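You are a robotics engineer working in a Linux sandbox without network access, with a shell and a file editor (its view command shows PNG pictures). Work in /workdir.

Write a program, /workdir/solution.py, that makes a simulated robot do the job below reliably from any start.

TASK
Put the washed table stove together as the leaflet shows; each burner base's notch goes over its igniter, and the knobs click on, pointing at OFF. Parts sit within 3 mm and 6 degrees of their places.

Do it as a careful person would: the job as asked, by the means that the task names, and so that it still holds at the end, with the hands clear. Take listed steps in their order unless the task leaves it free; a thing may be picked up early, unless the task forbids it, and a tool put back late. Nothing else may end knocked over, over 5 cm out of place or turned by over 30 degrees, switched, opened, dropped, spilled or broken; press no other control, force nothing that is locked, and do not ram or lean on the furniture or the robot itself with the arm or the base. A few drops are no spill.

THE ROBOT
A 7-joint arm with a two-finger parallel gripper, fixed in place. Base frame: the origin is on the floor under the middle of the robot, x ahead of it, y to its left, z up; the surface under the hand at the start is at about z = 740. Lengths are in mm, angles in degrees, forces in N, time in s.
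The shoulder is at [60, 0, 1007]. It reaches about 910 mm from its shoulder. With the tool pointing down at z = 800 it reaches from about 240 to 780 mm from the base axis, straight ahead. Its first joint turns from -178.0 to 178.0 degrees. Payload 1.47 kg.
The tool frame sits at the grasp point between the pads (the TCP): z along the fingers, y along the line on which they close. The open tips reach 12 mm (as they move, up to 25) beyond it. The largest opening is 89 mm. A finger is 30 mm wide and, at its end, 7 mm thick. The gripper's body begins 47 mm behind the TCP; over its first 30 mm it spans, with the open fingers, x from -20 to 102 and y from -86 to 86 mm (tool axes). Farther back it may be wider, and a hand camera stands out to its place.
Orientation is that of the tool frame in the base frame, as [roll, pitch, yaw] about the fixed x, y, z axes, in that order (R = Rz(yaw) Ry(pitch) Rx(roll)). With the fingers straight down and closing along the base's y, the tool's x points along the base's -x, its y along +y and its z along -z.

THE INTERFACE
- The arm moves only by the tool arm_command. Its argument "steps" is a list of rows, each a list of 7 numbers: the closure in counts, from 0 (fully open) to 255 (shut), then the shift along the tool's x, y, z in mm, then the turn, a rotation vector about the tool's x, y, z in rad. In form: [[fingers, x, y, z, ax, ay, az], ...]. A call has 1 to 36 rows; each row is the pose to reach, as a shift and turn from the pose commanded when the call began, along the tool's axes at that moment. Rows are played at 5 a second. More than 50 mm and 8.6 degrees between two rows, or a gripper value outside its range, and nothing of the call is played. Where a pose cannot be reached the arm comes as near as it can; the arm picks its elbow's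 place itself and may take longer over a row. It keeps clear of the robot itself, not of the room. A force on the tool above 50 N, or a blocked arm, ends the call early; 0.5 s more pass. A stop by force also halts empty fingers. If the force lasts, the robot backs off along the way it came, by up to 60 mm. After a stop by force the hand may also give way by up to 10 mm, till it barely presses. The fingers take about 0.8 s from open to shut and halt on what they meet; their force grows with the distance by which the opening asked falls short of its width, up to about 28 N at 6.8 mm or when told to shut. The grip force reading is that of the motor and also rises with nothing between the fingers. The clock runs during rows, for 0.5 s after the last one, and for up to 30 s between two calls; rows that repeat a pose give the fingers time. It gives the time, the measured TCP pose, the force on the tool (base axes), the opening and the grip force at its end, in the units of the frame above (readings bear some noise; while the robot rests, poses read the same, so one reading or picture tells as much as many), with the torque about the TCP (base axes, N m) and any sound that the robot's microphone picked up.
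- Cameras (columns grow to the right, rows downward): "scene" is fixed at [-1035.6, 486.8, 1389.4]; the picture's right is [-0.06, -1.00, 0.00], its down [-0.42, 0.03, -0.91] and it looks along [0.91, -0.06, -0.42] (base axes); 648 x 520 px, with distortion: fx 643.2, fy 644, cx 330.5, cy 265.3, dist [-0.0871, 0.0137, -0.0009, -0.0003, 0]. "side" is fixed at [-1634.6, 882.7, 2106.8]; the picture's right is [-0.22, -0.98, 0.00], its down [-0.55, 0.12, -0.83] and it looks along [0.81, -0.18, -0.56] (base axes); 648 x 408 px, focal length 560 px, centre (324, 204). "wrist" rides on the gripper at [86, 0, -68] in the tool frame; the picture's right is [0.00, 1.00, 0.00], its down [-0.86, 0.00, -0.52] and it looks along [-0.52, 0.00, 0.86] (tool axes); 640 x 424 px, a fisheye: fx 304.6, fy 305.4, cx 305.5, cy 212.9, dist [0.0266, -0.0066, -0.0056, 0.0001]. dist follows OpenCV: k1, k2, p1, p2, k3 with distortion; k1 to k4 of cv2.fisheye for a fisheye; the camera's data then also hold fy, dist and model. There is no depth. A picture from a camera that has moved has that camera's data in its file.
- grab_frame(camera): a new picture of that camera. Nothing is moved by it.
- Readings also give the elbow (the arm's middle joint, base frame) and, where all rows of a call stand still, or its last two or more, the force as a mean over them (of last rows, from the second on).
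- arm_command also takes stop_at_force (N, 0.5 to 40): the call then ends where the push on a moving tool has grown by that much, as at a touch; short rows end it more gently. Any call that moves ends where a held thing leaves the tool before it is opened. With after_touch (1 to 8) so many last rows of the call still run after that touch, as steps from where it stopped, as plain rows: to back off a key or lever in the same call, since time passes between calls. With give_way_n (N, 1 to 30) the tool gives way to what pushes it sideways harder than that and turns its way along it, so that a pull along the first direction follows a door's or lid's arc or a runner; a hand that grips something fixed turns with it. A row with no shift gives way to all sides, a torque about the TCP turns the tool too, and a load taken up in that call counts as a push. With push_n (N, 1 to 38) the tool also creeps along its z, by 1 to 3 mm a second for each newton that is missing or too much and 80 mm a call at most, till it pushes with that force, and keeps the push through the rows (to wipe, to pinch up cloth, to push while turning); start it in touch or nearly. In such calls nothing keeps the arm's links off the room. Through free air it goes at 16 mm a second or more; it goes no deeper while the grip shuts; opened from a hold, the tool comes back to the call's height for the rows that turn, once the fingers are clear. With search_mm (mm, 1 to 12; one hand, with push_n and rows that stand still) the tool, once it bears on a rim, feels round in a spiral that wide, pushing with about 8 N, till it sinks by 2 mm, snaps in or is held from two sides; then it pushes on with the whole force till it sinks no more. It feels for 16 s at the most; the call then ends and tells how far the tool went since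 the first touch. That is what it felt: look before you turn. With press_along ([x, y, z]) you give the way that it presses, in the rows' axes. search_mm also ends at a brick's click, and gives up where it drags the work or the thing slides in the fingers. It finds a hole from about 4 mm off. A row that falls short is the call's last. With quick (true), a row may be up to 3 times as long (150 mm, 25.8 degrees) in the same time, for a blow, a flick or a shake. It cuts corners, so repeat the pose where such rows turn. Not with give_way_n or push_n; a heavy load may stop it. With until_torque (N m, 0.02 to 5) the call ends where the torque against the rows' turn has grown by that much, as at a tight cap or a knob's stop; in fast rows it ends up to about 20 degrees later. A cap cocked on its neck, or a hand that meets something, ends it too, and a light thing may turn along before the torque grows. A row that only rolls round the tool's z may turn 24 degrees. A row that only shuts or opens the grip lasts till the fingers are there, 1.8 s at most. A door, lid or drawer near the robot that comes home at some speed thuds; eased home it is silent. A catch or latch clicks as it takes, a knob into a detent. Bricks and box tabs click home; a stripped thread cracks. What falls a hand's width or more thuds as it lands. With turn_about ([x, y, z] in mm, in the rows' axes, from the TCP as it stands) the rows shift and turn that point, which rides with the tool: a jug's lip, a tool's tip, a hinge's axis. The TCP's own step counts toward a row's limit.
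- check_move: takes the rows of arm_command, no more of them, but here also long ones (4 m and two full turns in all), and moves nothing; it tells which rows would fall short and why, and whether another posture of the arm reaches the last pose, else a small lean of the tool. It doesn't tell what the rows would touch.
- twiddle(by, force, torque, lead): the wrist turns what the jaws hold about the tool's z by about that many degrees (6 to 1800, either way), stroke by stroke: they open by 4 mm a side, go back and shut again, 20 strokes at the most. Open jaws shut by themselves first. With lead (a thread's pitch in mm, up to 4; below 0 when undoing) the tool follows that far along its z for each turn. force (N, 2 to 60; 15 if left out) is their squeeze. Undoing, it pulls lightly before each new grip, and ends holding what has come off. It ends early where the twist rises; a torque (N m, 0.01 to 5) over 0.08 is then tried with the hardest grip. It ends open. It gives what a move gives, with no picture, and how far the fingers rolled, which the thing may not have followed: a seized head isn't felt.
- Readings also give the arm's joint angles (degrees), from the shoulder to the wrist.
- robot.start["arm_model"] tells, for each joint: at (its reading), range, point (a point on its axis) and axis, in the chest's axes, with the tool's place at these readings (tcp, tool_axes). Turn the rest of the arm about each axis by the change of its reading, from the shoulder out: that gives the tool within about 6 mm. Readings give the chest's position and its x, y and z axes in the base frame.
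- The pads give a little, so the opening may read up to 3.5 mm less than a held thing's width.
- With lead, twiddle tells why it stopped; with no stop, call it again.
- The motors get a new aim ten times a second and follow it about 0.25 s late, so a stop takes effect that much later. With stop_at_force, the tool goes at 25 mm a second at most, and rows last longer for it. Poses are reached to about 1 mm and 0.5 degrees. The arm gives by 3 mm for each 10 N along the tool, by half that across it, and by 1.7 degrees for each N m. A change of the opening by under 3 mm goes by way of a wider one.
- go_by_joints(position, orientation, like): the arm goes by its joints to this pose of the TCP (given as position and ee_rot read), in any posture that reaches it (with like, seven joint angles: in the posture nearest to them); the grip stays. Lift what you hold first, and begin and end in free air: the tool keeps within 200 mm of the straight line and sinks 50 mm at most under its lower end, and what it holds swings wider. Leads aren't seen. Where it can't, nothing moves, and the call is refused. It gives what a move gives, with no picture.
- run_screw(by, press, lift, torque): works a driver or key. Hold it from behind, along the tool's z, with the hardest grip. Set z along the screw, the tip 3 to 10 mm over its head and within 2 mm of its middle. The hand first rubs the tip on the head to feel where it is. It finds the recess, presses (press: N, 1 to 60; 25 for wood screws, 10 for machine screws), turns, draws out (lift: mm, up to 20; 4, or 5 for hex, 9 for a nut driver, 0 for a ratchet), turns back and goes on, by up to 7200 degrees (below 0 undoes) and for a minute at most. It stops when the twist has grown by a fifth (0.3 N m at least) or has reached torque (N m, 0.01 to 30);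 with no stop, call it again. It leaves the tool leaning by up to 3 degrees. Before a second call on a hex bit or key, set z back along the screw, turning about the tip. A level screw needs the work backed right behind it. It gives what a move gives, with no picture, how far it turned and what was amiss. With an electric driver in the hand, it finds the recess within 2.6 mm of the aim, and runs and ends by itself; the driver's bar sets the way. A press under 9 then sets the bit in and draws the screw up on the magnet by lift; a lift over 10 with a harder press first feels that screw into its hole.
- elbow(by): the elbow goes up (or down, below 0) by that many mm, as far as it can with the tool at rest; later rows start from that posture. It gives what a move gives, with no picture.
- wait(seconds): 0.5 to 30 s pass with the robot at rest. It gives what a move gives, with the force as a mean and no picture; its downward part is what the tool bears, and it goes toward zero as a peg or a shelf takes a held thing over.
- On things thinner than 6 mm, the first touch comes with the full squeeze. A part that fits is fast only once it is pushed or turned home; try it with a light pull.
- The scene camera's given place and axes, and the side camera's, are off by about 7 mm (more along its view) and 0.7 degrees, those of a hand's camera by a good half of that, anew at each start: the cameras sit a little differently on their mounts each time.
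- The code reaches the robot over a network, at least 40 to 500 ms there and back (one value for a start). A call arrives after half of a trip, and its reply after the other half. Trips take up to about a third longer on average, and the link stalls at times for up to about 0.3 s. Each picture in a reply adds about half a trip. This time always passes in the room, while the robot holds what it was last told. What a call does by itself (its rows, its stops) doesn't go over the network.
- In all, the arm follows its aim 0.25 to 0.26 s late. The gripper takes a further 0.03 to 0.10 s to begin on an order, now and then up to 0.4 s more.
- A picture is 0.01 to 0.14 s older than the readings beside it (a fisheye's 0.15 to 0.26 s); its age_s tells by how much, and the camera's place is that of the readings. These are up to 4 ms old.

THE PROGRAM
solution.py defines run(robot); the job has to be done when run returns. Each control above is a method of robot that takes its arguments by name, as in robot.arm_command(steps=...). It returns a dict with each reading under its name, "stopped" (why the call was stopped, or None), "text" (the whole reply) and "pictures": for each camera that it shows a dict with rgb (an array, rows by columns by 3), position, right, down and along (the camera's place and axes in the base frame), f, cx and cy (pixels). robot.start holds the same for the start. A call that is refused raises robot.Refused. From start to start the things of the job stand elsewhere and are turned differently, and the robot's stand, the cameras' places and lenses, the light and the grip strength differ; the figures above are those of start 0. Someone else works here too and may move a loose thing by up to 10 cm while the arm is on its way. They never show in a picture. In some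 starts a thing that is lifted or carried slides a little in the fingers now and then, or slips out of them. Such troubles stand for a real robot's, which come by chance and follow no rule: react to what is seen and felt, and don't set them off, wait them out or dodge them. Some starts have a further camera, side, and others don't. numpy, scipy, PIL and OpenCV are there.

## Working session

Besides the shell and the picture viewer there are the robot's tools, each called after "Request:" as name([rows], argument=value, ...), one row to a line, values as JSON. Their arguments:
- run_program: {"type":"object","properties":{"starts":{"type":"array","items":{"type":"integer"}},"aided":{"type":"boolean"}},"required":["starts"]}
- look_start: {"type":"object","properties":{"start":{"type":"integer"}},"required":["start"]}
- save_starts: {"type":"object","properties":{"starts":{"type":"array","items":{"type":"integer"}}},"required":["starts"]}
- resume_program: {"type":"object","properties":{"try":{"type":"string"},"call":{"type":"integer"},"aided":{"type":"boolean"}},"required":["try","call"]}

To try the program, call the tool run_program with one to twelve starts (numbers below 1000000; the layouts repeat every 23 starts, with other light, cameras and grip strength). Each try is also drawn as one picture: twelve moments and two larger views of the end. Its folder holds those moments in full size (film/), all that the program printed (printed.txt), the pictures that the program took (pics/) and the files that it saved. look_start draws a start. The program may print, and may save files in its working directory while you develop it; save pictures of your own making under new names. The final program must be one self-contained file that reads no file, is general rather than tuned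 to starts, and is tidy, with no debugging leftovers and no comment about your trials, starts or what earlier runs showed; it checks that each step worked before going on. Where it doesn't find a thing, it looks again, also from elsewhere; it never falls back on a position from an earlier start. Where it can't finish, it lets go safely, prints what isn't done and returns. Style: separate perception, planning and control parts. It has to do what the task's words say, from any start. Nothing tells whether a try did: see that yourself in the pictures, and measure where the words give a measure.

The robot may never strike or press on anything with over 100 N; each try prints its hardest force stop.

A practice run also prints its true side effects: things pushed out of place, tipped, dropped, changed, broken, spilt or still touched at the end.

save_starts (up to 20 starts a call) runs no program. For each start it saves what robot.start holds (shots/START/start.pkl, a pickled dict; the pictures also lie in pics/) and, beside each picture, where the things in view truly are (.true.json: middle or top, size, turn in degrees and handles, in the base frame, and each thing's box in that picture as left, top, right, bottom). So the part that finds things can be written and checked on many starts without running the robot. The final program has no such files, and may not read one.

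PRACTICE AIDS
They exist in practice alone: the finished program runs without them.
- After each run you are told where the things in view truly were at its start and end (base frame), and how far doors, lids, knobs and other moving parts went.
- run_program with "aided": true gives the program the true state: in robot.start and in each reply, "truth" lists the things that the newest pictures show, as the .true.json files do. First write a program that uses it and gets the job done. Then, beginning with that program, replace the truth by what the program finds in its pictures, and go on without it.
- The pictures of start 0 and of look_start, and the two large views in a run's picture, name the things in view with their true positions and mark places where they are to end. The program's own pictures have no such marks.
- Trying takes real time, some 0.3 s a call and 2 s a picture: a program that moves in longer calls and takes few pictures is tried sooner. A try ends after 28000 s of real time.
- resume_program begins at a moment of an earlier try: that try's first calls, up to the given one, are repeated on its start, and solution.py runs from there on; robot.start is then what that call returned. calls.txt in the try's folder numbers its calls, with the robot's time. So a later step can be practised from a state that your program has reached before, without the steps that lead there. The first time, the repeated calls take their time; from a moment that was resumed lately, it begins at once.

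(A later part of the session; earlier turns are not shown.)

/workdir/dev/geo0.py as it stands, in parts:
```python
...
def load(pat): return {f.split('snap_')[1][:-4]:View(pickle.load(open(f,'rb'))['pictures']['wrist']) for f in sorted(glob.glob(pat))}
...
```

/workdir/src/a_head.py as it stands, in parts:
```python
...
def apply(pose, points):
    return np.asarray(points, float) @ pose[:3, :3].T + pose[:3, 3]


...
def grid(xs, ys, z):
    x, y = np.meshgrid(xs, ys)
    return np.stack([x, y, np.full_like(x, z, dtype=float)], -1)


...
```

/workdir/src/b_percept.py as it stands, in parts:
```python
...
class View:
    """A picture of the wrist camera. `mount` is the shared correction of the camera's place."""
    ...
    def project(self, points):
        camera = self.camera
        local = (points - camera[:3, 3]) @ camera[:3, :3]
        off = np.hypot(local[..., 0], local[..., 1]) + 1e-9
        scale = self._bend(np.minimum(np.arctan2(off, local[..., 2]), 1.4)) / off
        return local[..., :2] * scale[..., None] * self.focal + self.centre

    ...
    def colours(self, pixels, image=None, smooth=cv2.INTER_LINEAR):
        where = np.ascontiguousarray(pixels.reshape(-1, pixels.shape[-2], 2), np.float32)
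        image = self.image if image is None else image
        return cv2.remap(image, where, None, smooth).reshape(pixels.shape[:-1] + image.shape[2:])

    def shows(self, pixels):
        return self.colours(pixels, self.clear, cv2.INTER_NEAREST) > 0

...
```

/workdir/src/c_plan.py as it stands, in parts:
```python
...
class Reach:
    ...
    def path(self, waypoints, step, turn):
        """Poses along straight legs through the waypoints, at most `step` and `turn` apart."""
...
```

Request:
run_program(starts=[0,2,8,9], aided=true)

```text
start 0: the program ran to its end; ended at 52 s after 24 calls; force stops 0; side effects: none; picture: runs/008_start0/film.png
truly, at the start (base frame, mm): table stove middle [297.0, 466.0, 783.0], turned -45.0 degrees; drip pan middle [-122.0, 671.0, 755.0], turned -167.0 degrees; large burner base middle [22.0, 627.0, 756.0], turned -156.0 degrees; large flame ring middle [136.0, 667.0, 754.0], turned -44.0 degrees; large burner cap middle [195.0, 727.0, 755.0], turned -44.0 degrees; wire grate middle [60.0, 792.0, 773.0], turned -44.0 degrees; drip pan middle [494.0, 127.0, 755.0], turned 51.0 degrees; small burner base middle [447.0, 244.0, 756.0], turned -22.0 degrees; small flame ring middle [656.0, 383.0, 746.0], turned -93.0 degrees; small burner cap middle [528.0, 283.0, 755.0], turned -135.0 degrees; wire grate middle [632.0, 223.0, 773.0], turned -47.0 degrees; gas knob middle [78.0, 446.0, 752.0], turned -161.0 degrees; gas knob middle [388.0, 189.0, 760.0], turned -77.0 degrees; small burner board middle [545.0, 204.0, 744.0], turned -47.0 degrees
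truly, at the end (base frame, mm): table stove middle [297.0, 466.0, 783.0], turned -45.0 degrees; drip pan middle [-122.0, 671.0, 755.0], turned -167.0 degrees; large burner base middle [22.0, 627.0, 756.0], turned -156.0 degrees; large flame ring middle [136.0, 667.0, 754.0], turned -44.0 degrees; large burner cap middle [195.0, 727.0, 755.0], turned -44.0 degrees; wire grate middle [60.0, 792.0, 773.0], turned -44.0 degrees; drip pan middle [494.0, 127.0, 755.0], turned 51.0 degrees; small flame ring middle [656.0, 383.0, 746.0], turned -93.0 degrees; small burner cap middle [528.0, 283.0, 755.0], turned -135.0 degrees; wire grate middle [632.0, 223.0, 773.0], turned -47.0 degrees; gas knob middle [78.0, 446.0, 752.0], turned -161.0 degrees; gas knob middle [388.0, 189.0, 760.0], turned -77.0 degrees; large burner board middle [39.0, 706.0, 744.0], turned -44.0 degrees
cal [294.85 465.29 805.87] -44.95 0.88 [ 0.15 -1.67  0.86] [ 0.17 -0.36  0.11] 11 12

start 2: the program ran to its end; ended at 45 s after 24 calls; force stops 0; side effects: none; picture: runs/008_start2/film.png
truly, at the start (base frame, mm): table stove middle [283.0, 452.0, 783.0], turned -46.0 degrees; drip pan middle [-96.0, 660.0, 755.0], turned -178.0 degrees; large burner base middle [33.0, 594.0, 756.0], turned 21.0 degrees; large flame ring middle [139.0, 675.0, 754.0], turned -45.0 degrees; large burner cap middle [198.0, 734.0, 755.0], turned -45.0 degrees; wire grate middle [64.0, 800.0, 773.0], turned -45.0 degrees; drip pan middle [608.0, 88.0, 755.0], turned -10.0 degrees; small burner base middle [461.0, 255.0, 756.0], turned 108.0 degrees; small flame ring middle [619.0, 418.0, 746.0], turned 74.0 degrees; small burner cap middle [564.0, 368.0, 755.0], turned -45.0 degrees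; wire grate middle [678.0, 281.0, 773.0], turned 143.0 degrees; gas knob middle [-34.0, 549.0, 757.0], turned 169.0 degrees; gas knob middle [408.0, 102.0, 757.0], turned 140.0 degrees; small burner board middle [544.0, 212.0, 744.0], turned -45.0 degrees
truly, at the end (base frame, mm): table stove middle [283.0, 452.0, 783.0], turned -46.0 degrees; drip pan middle [-96.0, 660.0, 755.0], turned -178.0 degrees; large burner base middle [33.0, 594.0, 756.0], turned 21.0 degrees; large flame ring middle [139.0, 675.0, 754.0], turned -45.0 degrees; large burner cap middle [198.0, 734.0, 755.0], turned -45.0 degrees; wire grate middle [64.0, 800.0, 773.0], turned -45.0 degrees; drip pan middle [608.0, 88.0, 755.0], turned -10.0 degrees; small burner base middle [461.0, 255.0, 756.0], turned 108.0 degrees; small flame ring middle [619.0, 418.0, 746.0], turned 74.0 degrees; small burner cap middle [564.0, 368.0, 755.0], turned -45.0 degrees; wire grate middle [678.0, 281.0, 773.0], turned 143.0 degrees; gas knob middle [-34.0, 549.0, 757.0], turned 169.0 degrees; gas knob middle [408.0, 102.0, 757.0], turned 140.0 degrees; large burner board middle [42.0, 714.0, 744.0], turned -45.0 degrees
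cal [282.09 450.17 805.88] -46.75 0.93 [ 2.87 -3.13  5.09] [ 0.45 -0.19  0.21] 11 12

start 8: the program ran to its end; ended at 41 s after 25 calls; force stops 0; side effects: none; picture: runs/008_start8/film.png
truly, at the start (base frame, mm): table stove middle [431.0, -403.0, 783.0], turned -135.0 degrees; drip pan middle [658.0, -1.0, 755.0], turned -12.0 degrees; large burner base middle [579.0, -184.0, 756.0], turned -160.0 degrees; large flame ring middle [399.0, -184.0, 746.0], turned 108.0 degrees; large burner cap middle [699.0, -304.0, 755.0], turned -135.0 degrees; wire grate middle [764.0, -170.0, 773.0], turned -135.0 degrees; drip pan middle [52.0, -613.0, 755.0], turned 8.0 degrees; small burner base middle [213.0, -551.0, 756.0], turned -110.0 degrees; small flame ring middle [273.0, -611.0, 754.0], turned -135.0 degrees; small burner cap middle [332.0, -670.0, 755.0], turned -135.0 degrees; wire grate middle [203.0, -825.0, 770.0], turned -6.0 degrees; gas knob middle [518.0, -88.0, 760.0], turned 65.0 degrees; gas knob middle [187.0, -489.0, 760.0], turned -133.0 degrees
truly, at the end (base frame, mm): table stove middle [431.0, -403.0, 783.0], turned -135.0 degrees; drip pan middle [658.0, -1.0, 755.0], turned -12.0 degrees; large burner base middle [579.0, -184.0, 756.0], turned -160.0 degrees; large flame ring middle [399.0, -184.0, 746.0], turned 108.0 degrees; large burner cap middle [699.0, -304.0, 755.0], turned -135.0 degrees; wire grate middle [764.0, -170.0, 773.0], turned -135.0 degrees; drip pan middle [52.0, -613.0, 755.0], turned 8.0 degrees; small burner base middle [213.0, -551.0, 756.0], turned -110.0 degrees; small flame ring middle [273.0, -611.0, 754.0], turned -135.0 degrees; small burner cap middle [332.0, -670.0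, 755.0], turned -135.0 degrees; wire grate middle [203.0, -825.0, 770.0], turned -6.0 degrees; gas knob middle [518.0, -88.0, 760.0], turned 65.0 degrees; gas knob middle [187.0, -489.0, 760.0], turned -133.0 degrees; large burner board middle [679.0, -148.0, 744.0], turned -135.0 degrees
cal [ 429.38 -401.64  805.86] -135.07 0.92 [-1.37 -4.01  2.83] [-0.36  0.13  0.23] 11 12

start 9: the program ran to its end; ended at 44 s after 24 calls; force stops 0; side effects: none; picture: runs/008_start9/film.png
truly, at the start (base frame, mm): table stove middle [367.0, 396.0, 783.0], turned -45.0 degrees; drip pan middle [-13.0, 570.0, 755.0], turned -17.0 degrees; large burner base middle [149.0, 544.0, 756.0], turned -70.0 degrees; large flame ring middle [209.0, 604.0, 754.0], turned -45.0 degrees; large burner cap middle [269.0, 663.0, 755.0], turned -45.0 degrees; wire grate middle [135.0, 729.0, 773.0], turned -45.0 degrees; drip pan middle [598.0, -37.0, 755.0], turned -73.0 degrees; small burner base middle [524.0, 196.0, 756.0], turned -20.0 degrees; small flame ring middle [706.0, 330.0, 746.0], turned -165.0 degrees; small burner cap middle [635.0, 297.0, 755.0], turned -45.0 degrees; wire grate middle [779.0, 158.0, 771.0], turned 168.0 degrees; gas knob middle [124.0, 392.0, 752.0], turned 75.0 degrees; gas knob middle [472.0, 93.0, 760.0], turned -16.0 degrees; small burner board middle [615.0, 141.0, 744.0], turned -45.0 degrees; table stove leaflet middle [572.0, 595.0, 873.0], turned -44.0 degrees
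truly, at the end (base frame, mm): table stove middle [367.0, 396.0, 783.0], turned -45.0 degrees; drip pan middle [-13.0, 570.0, 755.0], turned -17.0 degrees; large burner base middle [149.0, 544.0, 756.0], turned -70.0 degrees; large flame ring middle [209.0, 604.0, 754.0], turned -45.0 degrees; large burner cap middle [269.0, 663.0, 755.0], turned -45.0 degrees; wire grate middle [135.0, 729.0, 773.0], turned -45.0 degrees; drip pan middle [598.0, -37.0, 755.0], turned -73.0 degrees; small burner base middle [524.0, 196.0, 756.0], turned -20.0 degrees; small flame ring middle [706.0, 330.0, 746.0], turned -165.0 degrees; small burner cap middle [635.0, 297.0, 755.0], turned -45.0 degrees; wire grate middle [779.0, 158.0, 771.0], turned 168.0 degrees; gas knob middle [124.0, 392.0, 752.0], turned 75.0 degrees; gas knob middle [472.0, 93.0, 760.0], turned -16.0 degrees; large burner board middle [113.0, 643.0, 744.0], turned -45.0 degrees
cal [367.5  394.33 806.14] -44.96 0.88 [ 1.99 -4.27  6.26] [-0.18  0.3  -0.15] 11 12
```

Request:
run_program(starts=[34,38,43,45,27,37,30,36], aided=true)

```text
start 34: the program ran to its end; ended at 44 s after 25 calls; force stops 0; side effects: none; picture: runs/009_start34/film.png
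truly, at the start (base frame, mm): table stove middle [332.0, 431.0, 783.0], turned -45.0 degrees; drip pan middle [-70.0, 627.0, 755.0], turned -154.0 degrees; large burner base middle [114.0, 579.0, 756.0], turned -70.0 degrees; large flame ring middle [174.0, 639.0, 754.0], turned -45.0 degrees; large burner cap middle [233.0, 699.0, 755.0], turned -45.0 degrees; wire grate middle [100.0, 764.0, 773.0], turned -45.0 degrees; drip pan middle [580.0, -4.0, 755.0], turned -19.0 degrees; small burner base middle [472.0, 164.0, 756.0], turned 152.0 degrees; small flame ring middle [295.0, 215.0, 746.0], turned 135.0 degrees; small burner cap middle [654.0, 395.0, 747.0], turned 129.0 degrees; wire grate middle [689.0, 211.0, 773.0], turned 15.0 degrees; gas knob middle [34.0, 472.0, 756.0], turned -41.0 degrees; gas knob middle [391.0, 124.0, 757.0], turned 19.0 degrees; small burner board middle [580.0, 177.0, 744.0], turned -45.0 degrees
truly, at the end (base frame, mm): table stove middle [332.0, 431.0, 783.0], turned -45.0 degrees; drip pan middle [-70.0, 627.0, 755.0], turned -154.0 degrees; large burner base middle [114.0, 579.0, 756.0], turned -70.0 degrees; large flame ring middle [174.0, 639.0, 754.0], turned -45.0 degrees; large burner cap middle [233.0, 699.0, 755.0], turned -45.0 degrees; wire grate middle [100.0, 764.0, 773.0], turned -45.0 degrees; drip pan middle [580.0, -4.0, 755.0], turned -19.0 degrees; small burner base middle [472.0, 164.0, 756.0], turned 152.0 degrees; small flame ring middle [295.0, 215.0, 746.0], turned 135.0 degrees; small burner cap middle [654.0, 395.0, 747.0], turned 129.0 degrees; wire grate middle [689.0, 211.0, 773.0], turned 15.0 degrees; gas knob middle [34.0, 472.0, 756.0], turned -41.0 degrees; gas knob middle [391.0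, 124.0, 757.0], turned 19.0 degrees; large burner board middle [78.0, 679.0, 744.0], turned -45.0 degrees
cal [332.21 429.68 806.03] -45.18 0.85 [0.42 0.57 0.71] [-0.26 -0.1  -0.05] 11 12

start 38: the program ran to its end; ended at 46 s after 25 calls; force stops 0; side effects: none; picture: runs/009_start38/film.png
truly, at the start (base frame, mm): table stove middle [439.0, 20.0, 783.0], turned -90.0 degrees; drip pan middle [295.0, 473.0, 755.0], turned 106.0 degrees; large burner base middle [390.0, 279.0, 756.0], turned -115.0 degrees; large flame ring middle [475.0, 279.0, 754.0], turned -90.0 degrees; large burner cap middle [559.0, 279.0, 755.0], turned -90.0 degrees; wire grate middle [511.0, 420.0, 773.0], turned -90.0 degrees; drip pan middle [340.0, -477.0, 754.0], turned -164.0 degrees; small burner base middle [361.0, -356.0, 756.0], turned 4.0 degrees; small flame ring middle [475.0, -239.0, 754.0], turned -90.0 degrees; small burner cap middle [649.0, -290.0, 747.0], turned 49.0 degrees; wire grate middle [541.0, -462.0, 771.0], turned 14.0 degrees; gas knob middle [264.0, 253.0, 757.0], turned -74.0 degrees; gas knob middle [280.0, -221.0, 760.0], turned -37.0 degrees; small burner board middle [435.0, -335.0, 744.0], turned -90.0 degrees; table stove leaflet middle [737.0, -16.0, 873.0], turned -97.0 degrees
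truly, at the end (base frame, mm): table stove middle [439.0, 20.0, 783.0], turned -90.0 degrees; drip pan middle [295.0, 473.0, 755.0], turned 106.0 degrees; large burner base middle [390.0, 279.0, 756.0], turned -115.0 degrees; large flame ring middle [475.0, 279.0, 754.0], turned -90.0 degrees; large burner cap middle [559.0, 279.0, 755.0], turned -90.0 degrees; wire grate middle [511.0, 420.0, 773.0], turned -90.0 degrees; drip pan middle [340.0, -477.0, 754.0], turned -164.0 degrees; small burner base middle [361.0, -356.0, 756.0], turned 4.0 degrees; small flame ring middle [475.0, -239.0, 754.0], turned -90.0 degrees; small burner cap middle [649.0, -290.0, 747.0], turned 49.0 degrees; wire grate middle [541.0, -462.0, 771.0], turned 14.0 degrees; gas knob middle [264.0, 253.0, 757.0], turned -74.0 degrees; gas knob middle [280.0, -221.0, 760.0], turned -37.0 degrees; large burner board middle [435.0, 375.0, 744.0], turned -90.0 degrees
cal [439.18  19.27 806.26] -90.03 0.93 [0.85 1.   7.35] [-0.37 -0.2   0.06] 11 12

start 43: the program ran to its end; ended at 52 s after 25 calls; force stops 0; side effects: none; picture: runs/009_start43/film.png
truly, at the start (base frame, mm): table stove middle [403.0, 360.0, 783.0], turned -45.0 degrees; drip pan middle [14.0, 553.0, 755.0], turned 49.0 degrees; large burner base middle [175.0, 521.0, 756.0], turned -146.0 degrees; large flame ring middle [245.0, 569.0, 754.0], turned -45.0 degrees; large burner cap middle [304.0, 628.0, 755.0], turned -45.0 degrees; wire grate middle [170.0, 694.0, 773.0], turned -45.0 degrees; drip pan middle [692.0, -40.0, 754.0], turned 156.0 degrees; small burner base middle [466.0, 61.0, 756.0], turned -103.0 degrees; small flame ring middle [535.0, -36.0, 754.0], turned -20.0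 degrees; small burner cap middle [753.0, 338.0, 747.0], turned 175.0 degrees; wire grate middle [782.0, 181.0, 772.0], turned 138.0 degrees; gas knob middle [141.0, 388.0, 752.0], turned -156.0 degrees; gas knob middle [381.0, 120.0, 752.0], turned 54.0 degrees; large burner board middle [148.0, 608.0, 744.0], turned -45.0 degrees
truly, at the end (base frame, mm): table stove middle [403.0, 360.0, 783.0], turned -45.0 degrees; drip pan middle [14.0, 553.0, 755.0], turned 49.0 degrees; large burner base middle [175.0, 521.0, 756.0], turned -146.0 degrees; large flame ring middle [245.0, 569.0, 754.0], turned -45.0 degrees; large burner cap middle [304.0, 628.0, 755.0], turned -45.0 degrees; wire grate middle [170.0, 694.0, 773.0], turned -45.0 degrees; drip pan middle [692.0, -40.0, 754.0], turned 156.0 degrees; small burner base middle [466.0, 61.0, 756.0], turned -103.0 degrees; small flame ring middle [535.0, -36.0, 754.0], turned -20.0 degrees; small burner cap middle [753.0, 338.0, 747.0], turned 175.0 degrees; wire grate middle [782.0, 181.0, 772.0], turned 138.0 degrees; gas knob middle [141.0, 388.0, 752.0], turned -156.0 degrees; gas knob middle [381.0, 120.0, 752.0], turned 54.0 degrees; large burner board middle [148.0, 608.0, 744.0], turned -45.0 degrees
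cal [402.84 359.92 806.05] -45.1 0.89 [ 1.09 -0.31  7.05] [-0.22 -0.06  0.05] 11 12

start 45: the program ran to its end; ended at 41 s after 25 calls; force stops 0; side effects: none; picture: runs/009_start45/film.png
truly, at the start (base frame, mm): table stove middle [261.0, 431.0, 783.0], turned -45.0 degrees; drip pan middle [-155.0, 695.0, 755.0], turned 34.0 degrees; large burner base middle [5.0, 543.0, 756.0], turned -122.0 degrees; large flame ring middle [103.0, 639.0, 754.0], turned -45.0 degrees; large burner cap middle [163.0, 699.0, 755.0], turned -45.0 degrees; wire grate middle [29.0, 764.0, 773.0], turned -45.0 degrees; drip pan middle [470.0, 19.0, 755.0], turned -7.0 degrees; small burner base middle [376.0, 188.0, 756.0], turned 94.0 degrees; small flame ring middle [505.0, 301.0, 754.0], turned 179.0 degrees; small burner cap middle [575.0, 352.0, 751.0], turned -168.0 degrees; wire grate middle [657.0, 199.0, 772.0], turned -5.0 degrees; gas knob middle [-33.0, 472.0, 757.0], turned 59.0 degrees; gas knob middle [258.0, 174.0, 752.0], turned 11.0 degrees; small burner board middle [509.0, 177.0, 744.0], turned -45.0 degrees
truly, at the end (base frame, mm): table stove middle [261.0, 431.0, 783.0], turned -45.0 degrees; drip pan middle [-155.0, 695.0, 755.0], turned 34.0 degrees; large burner base middle [5.0, 543.0, 756.0], turned -122.0 degrees; large flame ring middle [103.0, 639.0, 754.0], turned -45.0 degrees; large burner cap middle [163.0, 699.0, 755.0], turned -45.0 degrees; wire grate middle [29.0, 764.0, 773.0], turned -45.0 degrees; drip pan middle [470.0, 19.0, 755.0], turned -7.0 degrees; small burner base middle [376.0, 188.0, 756.0], turned 94.0 degrees; small flame ring middle [505.0, 301.0, 754.0], turned 179.0 degrees;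 small burner cap middle [575.0, 352.0, 751.0], turned -168.0 degrees; wire grate middle [657.0, 199.0, 772.0], turned -5.0 degrees; gas knob middle [-33.0, 472.0, 757.0], turned 59.0 degrees; gas knob middle [258.0, 174.0, 752.0], turned 11.0 degrees; large burner board middle [7.0, 679.0, 744.0], turned -45.0 degrees
cal [261.56 430.34 805.48] -44.79 0.91 [ 1.1  -0.44 -2.74] [-0.18  0.09  0.1 ] 11 12

start 27: the program ran to its end; ended at 53 s after 25 calls; force stops 0; side effects: none; picture: runs/009_start27/film.png
truly, at the start (base frame, mm): table stove middle [539.0, 170.0, 783.0], turned -90.0 degrees; drip pan middle [441.0, 565.0, 755.0], turned -90.0 degrees; large burner base middle [490.0, 429.0, 756.0], turned -115.0 degrees; large flame ring middle [575.0, 429.0, 754.0], turned -90.0 degrees; large burner cap middle [659.0, 429.0, 755.0], turned -90.0 degrees; wire grate middle [611.0, 570.0, 773.0], turned -90.0 degrees; drip pan middle [391.0, -227.0, 755.0], turned 58.0 degrees; small burner base middle [512.0, -103.0, 756.0], turned 92.0 degrees; small flame ring middle [368.0, 79.0, 746.0], turned 73.0 degrees; small burner cap middle [659.0, -89.0, 755.0], turned -90.0 degrees; wire grate middle [684.0, -253.0, 772.0], turned 151.0 degrees; gas knob middle [376.0, 458.0, 760.0], turned -122.0 degrees; gas knob middle [360.0, -42.0, 752.0], turned -128.0 degrees
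truly, at the end (base frame, mm): table stove middle [539.0, 170.0, 783.0], turned -90.0 degrees; drip pan middle [441.0, 565.0, 755.0], turned -90.0 degrees; large burner base middle [490.0, 429.0, 756.0], turned -115.0 degrees; large flame ring middle [575.0, 429.0, 754.0], turned -90.0 degrees; large burner cap middle [659.0, 429.0, 755.0], turned -90.0 degrees; wire grate middle [611.0, 570.0, 773.0], turned -90.0 degrees; drip pan middle [391.0, -227.0, 755.0], turned 58.0 degrees; small burner base middle [512.0, -103.0, 756.0], turned 92.0 degrees; small flame ring middle [368.0, 79.0, 746.0], turned 73.0 degrees; small burner cap middle [659.0, -89.0, 755.0], turned -90.0 degrees; wire grate middle [684.0, -253.0, 772.0], turned 151.0 degrees; gas knob middle [376.0, 458.0, 760.0], turned -122.0 degrees; gas knob middle [360.0, -42.0, 752.0], turned -128.0 degrees; large burner board middle [535.0, 525.0, 744.0], turned -90.0 degrees
cal [539.24 171.1  806.1 ] -90.13 0.9 [ 4.87 -1.01 -5.27] [ 0.4  -0.07 -0.03] 11 12

start 37: the program ran to its end; ended at 40 s after 24 calls; force stops 0; side effects: none; picture: runs/009_start37/film.png
truly, at the start (base frame, mm): table stove middle [438.0, 396.0, 783.0], turned -45.0 degrees; drip pan middle [43.0, 599.0, 755.0], turned 127.0 degrees; large burner base middle [220.0, 544.0, 756.0], turned -70.0 degrees; large flame ring middle [280.0, 604.0, 754.0], turned -45.0 degrees; large burner cap middle [339.0, 663.0, 755.0], turned -45.0 degrees; wire grate middle [206.0, 729.0, 773.0], turned -45.0 degrees; drip pan middle [639.0, 31.0, 755.0], turned -39.0 degrees; small burner base middle [608.0, 177.0, 756.0], turned -17.0 degrees; small flame ring middle [557.0, 114.0, 754.0], turned 3.0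 degrees; small burner cap middle [721.0, 201.0, 755.0], turned -6.0 degrees; wire grate middle [856.0, 157.0, 771.0], turned 137.0 degrees; gas knob middle [136.0, 472.0, 760.0], turned 42.0 degrees; gas knob middle [397.0, 199.0, 752.0], turned 149.0 degrees; table stove leaflet middle [634.0, 587.0, 873.0], turned -46.0 degrees
truly, at the end (base frame, mm): table stove middle [438.0, 396.0, 783.0], turned -45.0 degrees; drip pan middle [43.0, 599.0, 755.0], turned 127.0 degrees; large burner base middle [220.0, 544.0, 756.0], turned -70.0 degrees; large flame ring middle [280.0, 604.0, 754.0], turned -45.0 degrees; large burner cap middle [339.0, 663.0, 755.0], turned -45.0 degrees; wire grate middle [206.0, 729.0, 773.0], turned -45.0 degrees; drip pan middle [639.0, 31.0, 755.0], turned -39.0 degrees; small burner base middle [608.0, 177.0, 756.0], turned -17.0 degrees; small flame ring middle [557.0, 114.0, 754.0], turned 3.0 degrees; small burner cap middle [721.0, 201.0, 755.0], turned -6.0 degrees; wire grate middle [856.0, 157.0, 771.0], turned 137.0 degrees; gas knob middle [136.0, 472.0, 760.0], turned 42.0 degrees; gas knob middle [397.0, 199.0, 752.0], turned 149.0 degrees; large burner board middle [184.0, 643.0, 744.0], turned -45.0 degrees
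cal [438.46 394.92 805.71] -45.02 0.92 [1.09 2.67 5.29] [0.12 0.05 0.04] 11 12

start 30: the program ran to its end; ended at 44 s after 27 calls; force stops 0; side effects: none; picture: runs/009_start30/film.png
truly, at the start (base frame, mm): table stove middle [539.0, 170.0, 783.0], turned -90.0 degrees; drip pan middle [396.0, 594.0, 755.0], turned 1.0 degrees; large burner base middle [490.0, 429.0, 756.0], turned -115.0 degrees; large flame ring middle [575.0, 429.0, 754.0], turned -90.0 degrees; large burner cap middle [659.0, 429.0, 755.0], turned -90.0 degrees; wire grate middle [611.0, 570.0, 773.0], turned -90.0 degrees; drip pan middle [425.0, -246.0, 755.0], turned -173.0 degrees; small burner base middle [525.0, -85.0, 756.0], turned -156.0 degrees; small flame ring middle [348.0, 164.0, 746.0], turned -45.0 degrees; small burner cap middle [760.0, -135.0, 747.0], turned 51.0 degrees; wire grate middle [602.0, -315.0, 773.0], turned 18.0 degrees; gas knob middle [355.0, 429.0, 752.0], turned -31.0 degrees; gas knob middle [401.0, -132.0, 760.0], turned -16.0 degrees; small burner board middle [525.0, -182.0, 744.0], turned -90.0 degrees
truly, at the end (base frame, mm): table stove middle [539.0, 170.0, 783.0], turned -90.0 degrees; drip pan middle [396.0, 594.0, 755.0], turned 1.0 degrees; large burner base middle [490.0, 429.0, 756.0], turned -115.0 degrees; large flame ring middle [575.0, 429.0, 754.0], turned -90.0 degrees; large burner cap middle [659.0, 429.0, 755.0], turned -90.0 degrees; wire grate middle [611.0, 570.0, 773.0], turned -90.0 degrees; drip pan middle [425.0, -246.0, 755.0], turned -173.0 degrees; small burner base middle [525.0, -85.0, 756.0], turned -156.0 degrees; small flame ring middle [348.0, 164.0, 746.0], turned -45.0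 degrees; small burner cap middle [760.0, -135.0, 747.0], turned 51.0 degrees; wire grate middle [602.0, -315.0, 773.0], turned 18.0 degrees; gas knob middle [355.0, 429.0, 752.0], turned -31.0 degrees; gas knob middle [401.0, -132.0, 760.0], turned -16.0 degrees; large burner board middle [535.0, 525.0, 744.0], turned -90.0 degrees
cal [538.14 171.44 805.76] -89.87 0.91 [-0.13 -5.09 -3.48] [-0.15  0.09 -0.03] 11 13

start 36: the program ran to its end; ended at 43 s after 24 calls; force stops 0; side effects: none; picture: runs/009_start36/film.png
truly, at the start (base frame, mm): table stove middle [539.0, 120.0, 783.0], turned -90.0 degrees; drip pan middle [441.0, 515.0, 755.0], turned -90.0 degrees; large burner base middle [490.0, 379.0, 756.0], turned -115.0 degrees; large flame ring middle [575.0, 379.0, 754.0], turned -90.0 degrees; large burner cap middle [659.0, 379.0, 755.0], turned -90.0 degrees; wire grate middle [611.0, 520.0, 773.0], turned -90.0 degrees; drip pan middle [522.0, -353.0, 755.0], turned 86.0 degrees; small burner base middle [522.0, -146.0, 756.0], turned -19.0 degrees; small flame ring middle [408.0, -172.0, 754.0], turned -174.0 degrees; small burner cap middle [659.0, -139.0, 755.0], turned -90.0 degrees; wire grate middle [702.0, -278.0, 772.0], turned 65.0 degrees; gas knob middle [354.0, 374.0, 752.0], turned -154.0 degrees; gas knob middle [372.0, -31.0, 752.0], turned -170.0 degrees; small burner board middle [535.0, -235.0, 744.0], turned -90.0 degrees
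truly, at the end (base frame, mm): table stove middle [539.0, 120.0, 783.0], turned -90.0 degrees; drip pan middle [441.0, 515.0, 755.0], turned -90.0 degrees; large burner base middle [490.0, 379.0, 756.0], turned -115.0 degrees; large flame ring middle [575.0, 379.0, 754.0], turned -90.0 degrees; large burner cap middle [659.0, 379.0, 755.0], turned -90.0 degrees; wire grate middle [611.0, 520.0, 773.0], turned -90.0 degrees; drip pan middle [522.0, -353.0, 755.0], turned 86.0 degrees; small burner base middle [522.0, -146.0, 756.0], turned -19.0 degrees; small flame ring middle [408.0, -172.0, 754.0], turned -174.0 degrees; small burner cap middle [659.0, -139.0, 755.0], turned -90.0 degrees; wire grate middle [702.0, -278.0, 772.0], turned 65.0 degrees; gas knob middle [354.0, 374.0, 752.0], turned -154.0 degrees; gas knob middle [372.0, -31.0, 752.0], turned -170.0 degrees; large burner board middle [535.0, 475.0, 744.0], turned -90.0 degrees
cal [538.53 119.71 806.12] -89.8 0.94 [-2.44 -1.53 -6.48] [-0.25 -0.07  0.06] 11 12
```

```bash
cd /workdir; cat > dev/lib.py <<'E'
import sys,os; sys.path.insert(0,'/workdir'); os.environ['OMP_NUM_THREADS']='1'
import glob,pickle,time,importlib.util
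_src=''.join(open(f).read() for f in sorted(glob.glob('/workdir/src/[a-z]_*.py')))
open('/tmp/sol_lib.py','w').write(_src) if not os.path.exists('/tmp/sol_lib.py') or open('/tmp/sol_lib.py').read()!=_src else None
sys.path.insert(0,'/tmp')
from sol_lib import *
np.set_printoptions(suppress=True,linewidth=200,precision=2)
def loadv(run,n,mount=None):
    d=pickle.load(open(f'{run}/v{n:03d}.pkl','rb')); v=View(d['pic'],d['tool'],d['opening'],d['mount'] if mount is None else mount); v.truth=d['truth']; v.n=n; v.extra=d; return v
def loadrun(run):
    c=pickle.load(open(run+'/cal.pkl','rb')); V=[loadv(run,n,c['mount']) for n in c['n']]
    T={}
    for v in V:
        for t in v.truth or []: T[(t['name'],tuple(t['centre']))]=t
    return c['stove'],V,list(T.values())
def tile(ims,cols,out):
    h=max(i.shape[0] for i in ims); w=max(i.shape[1] for i in ims)
    ims=[np.pad(np.clip(i,0,255).astype(np.uint8),((0,h-i.shape[0]),(0,w-i.shape[1]),(0,0))) for i in ims]
    while len(ims)%cols: ims.append(ims[0]*0)
    cv2.imwrite(out,np.vstack([np.hstack(ims[i:i+cols]) for i in range(0,len(ims),cols)])[...,::-1])
E
cat > dev/t2.py <<'E'
from lib import *
ims=[]
for run in sorted(glob.glob('/workdir/runs/00[89]_*')):
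    st,V,T=loadrun(run); v=V[-5]
    P=apply(st,grid(np.arange(130,650,1.5),np.arange(300,-260,-1.5),-50)); px=v.project(P); ims.append(v.colours(px)*v.shows(px)[...,None])
tile(ims,4,'/workdir/pics/m.png')
E
cd dev; python3 t2.py
```

```text
(no output)
```

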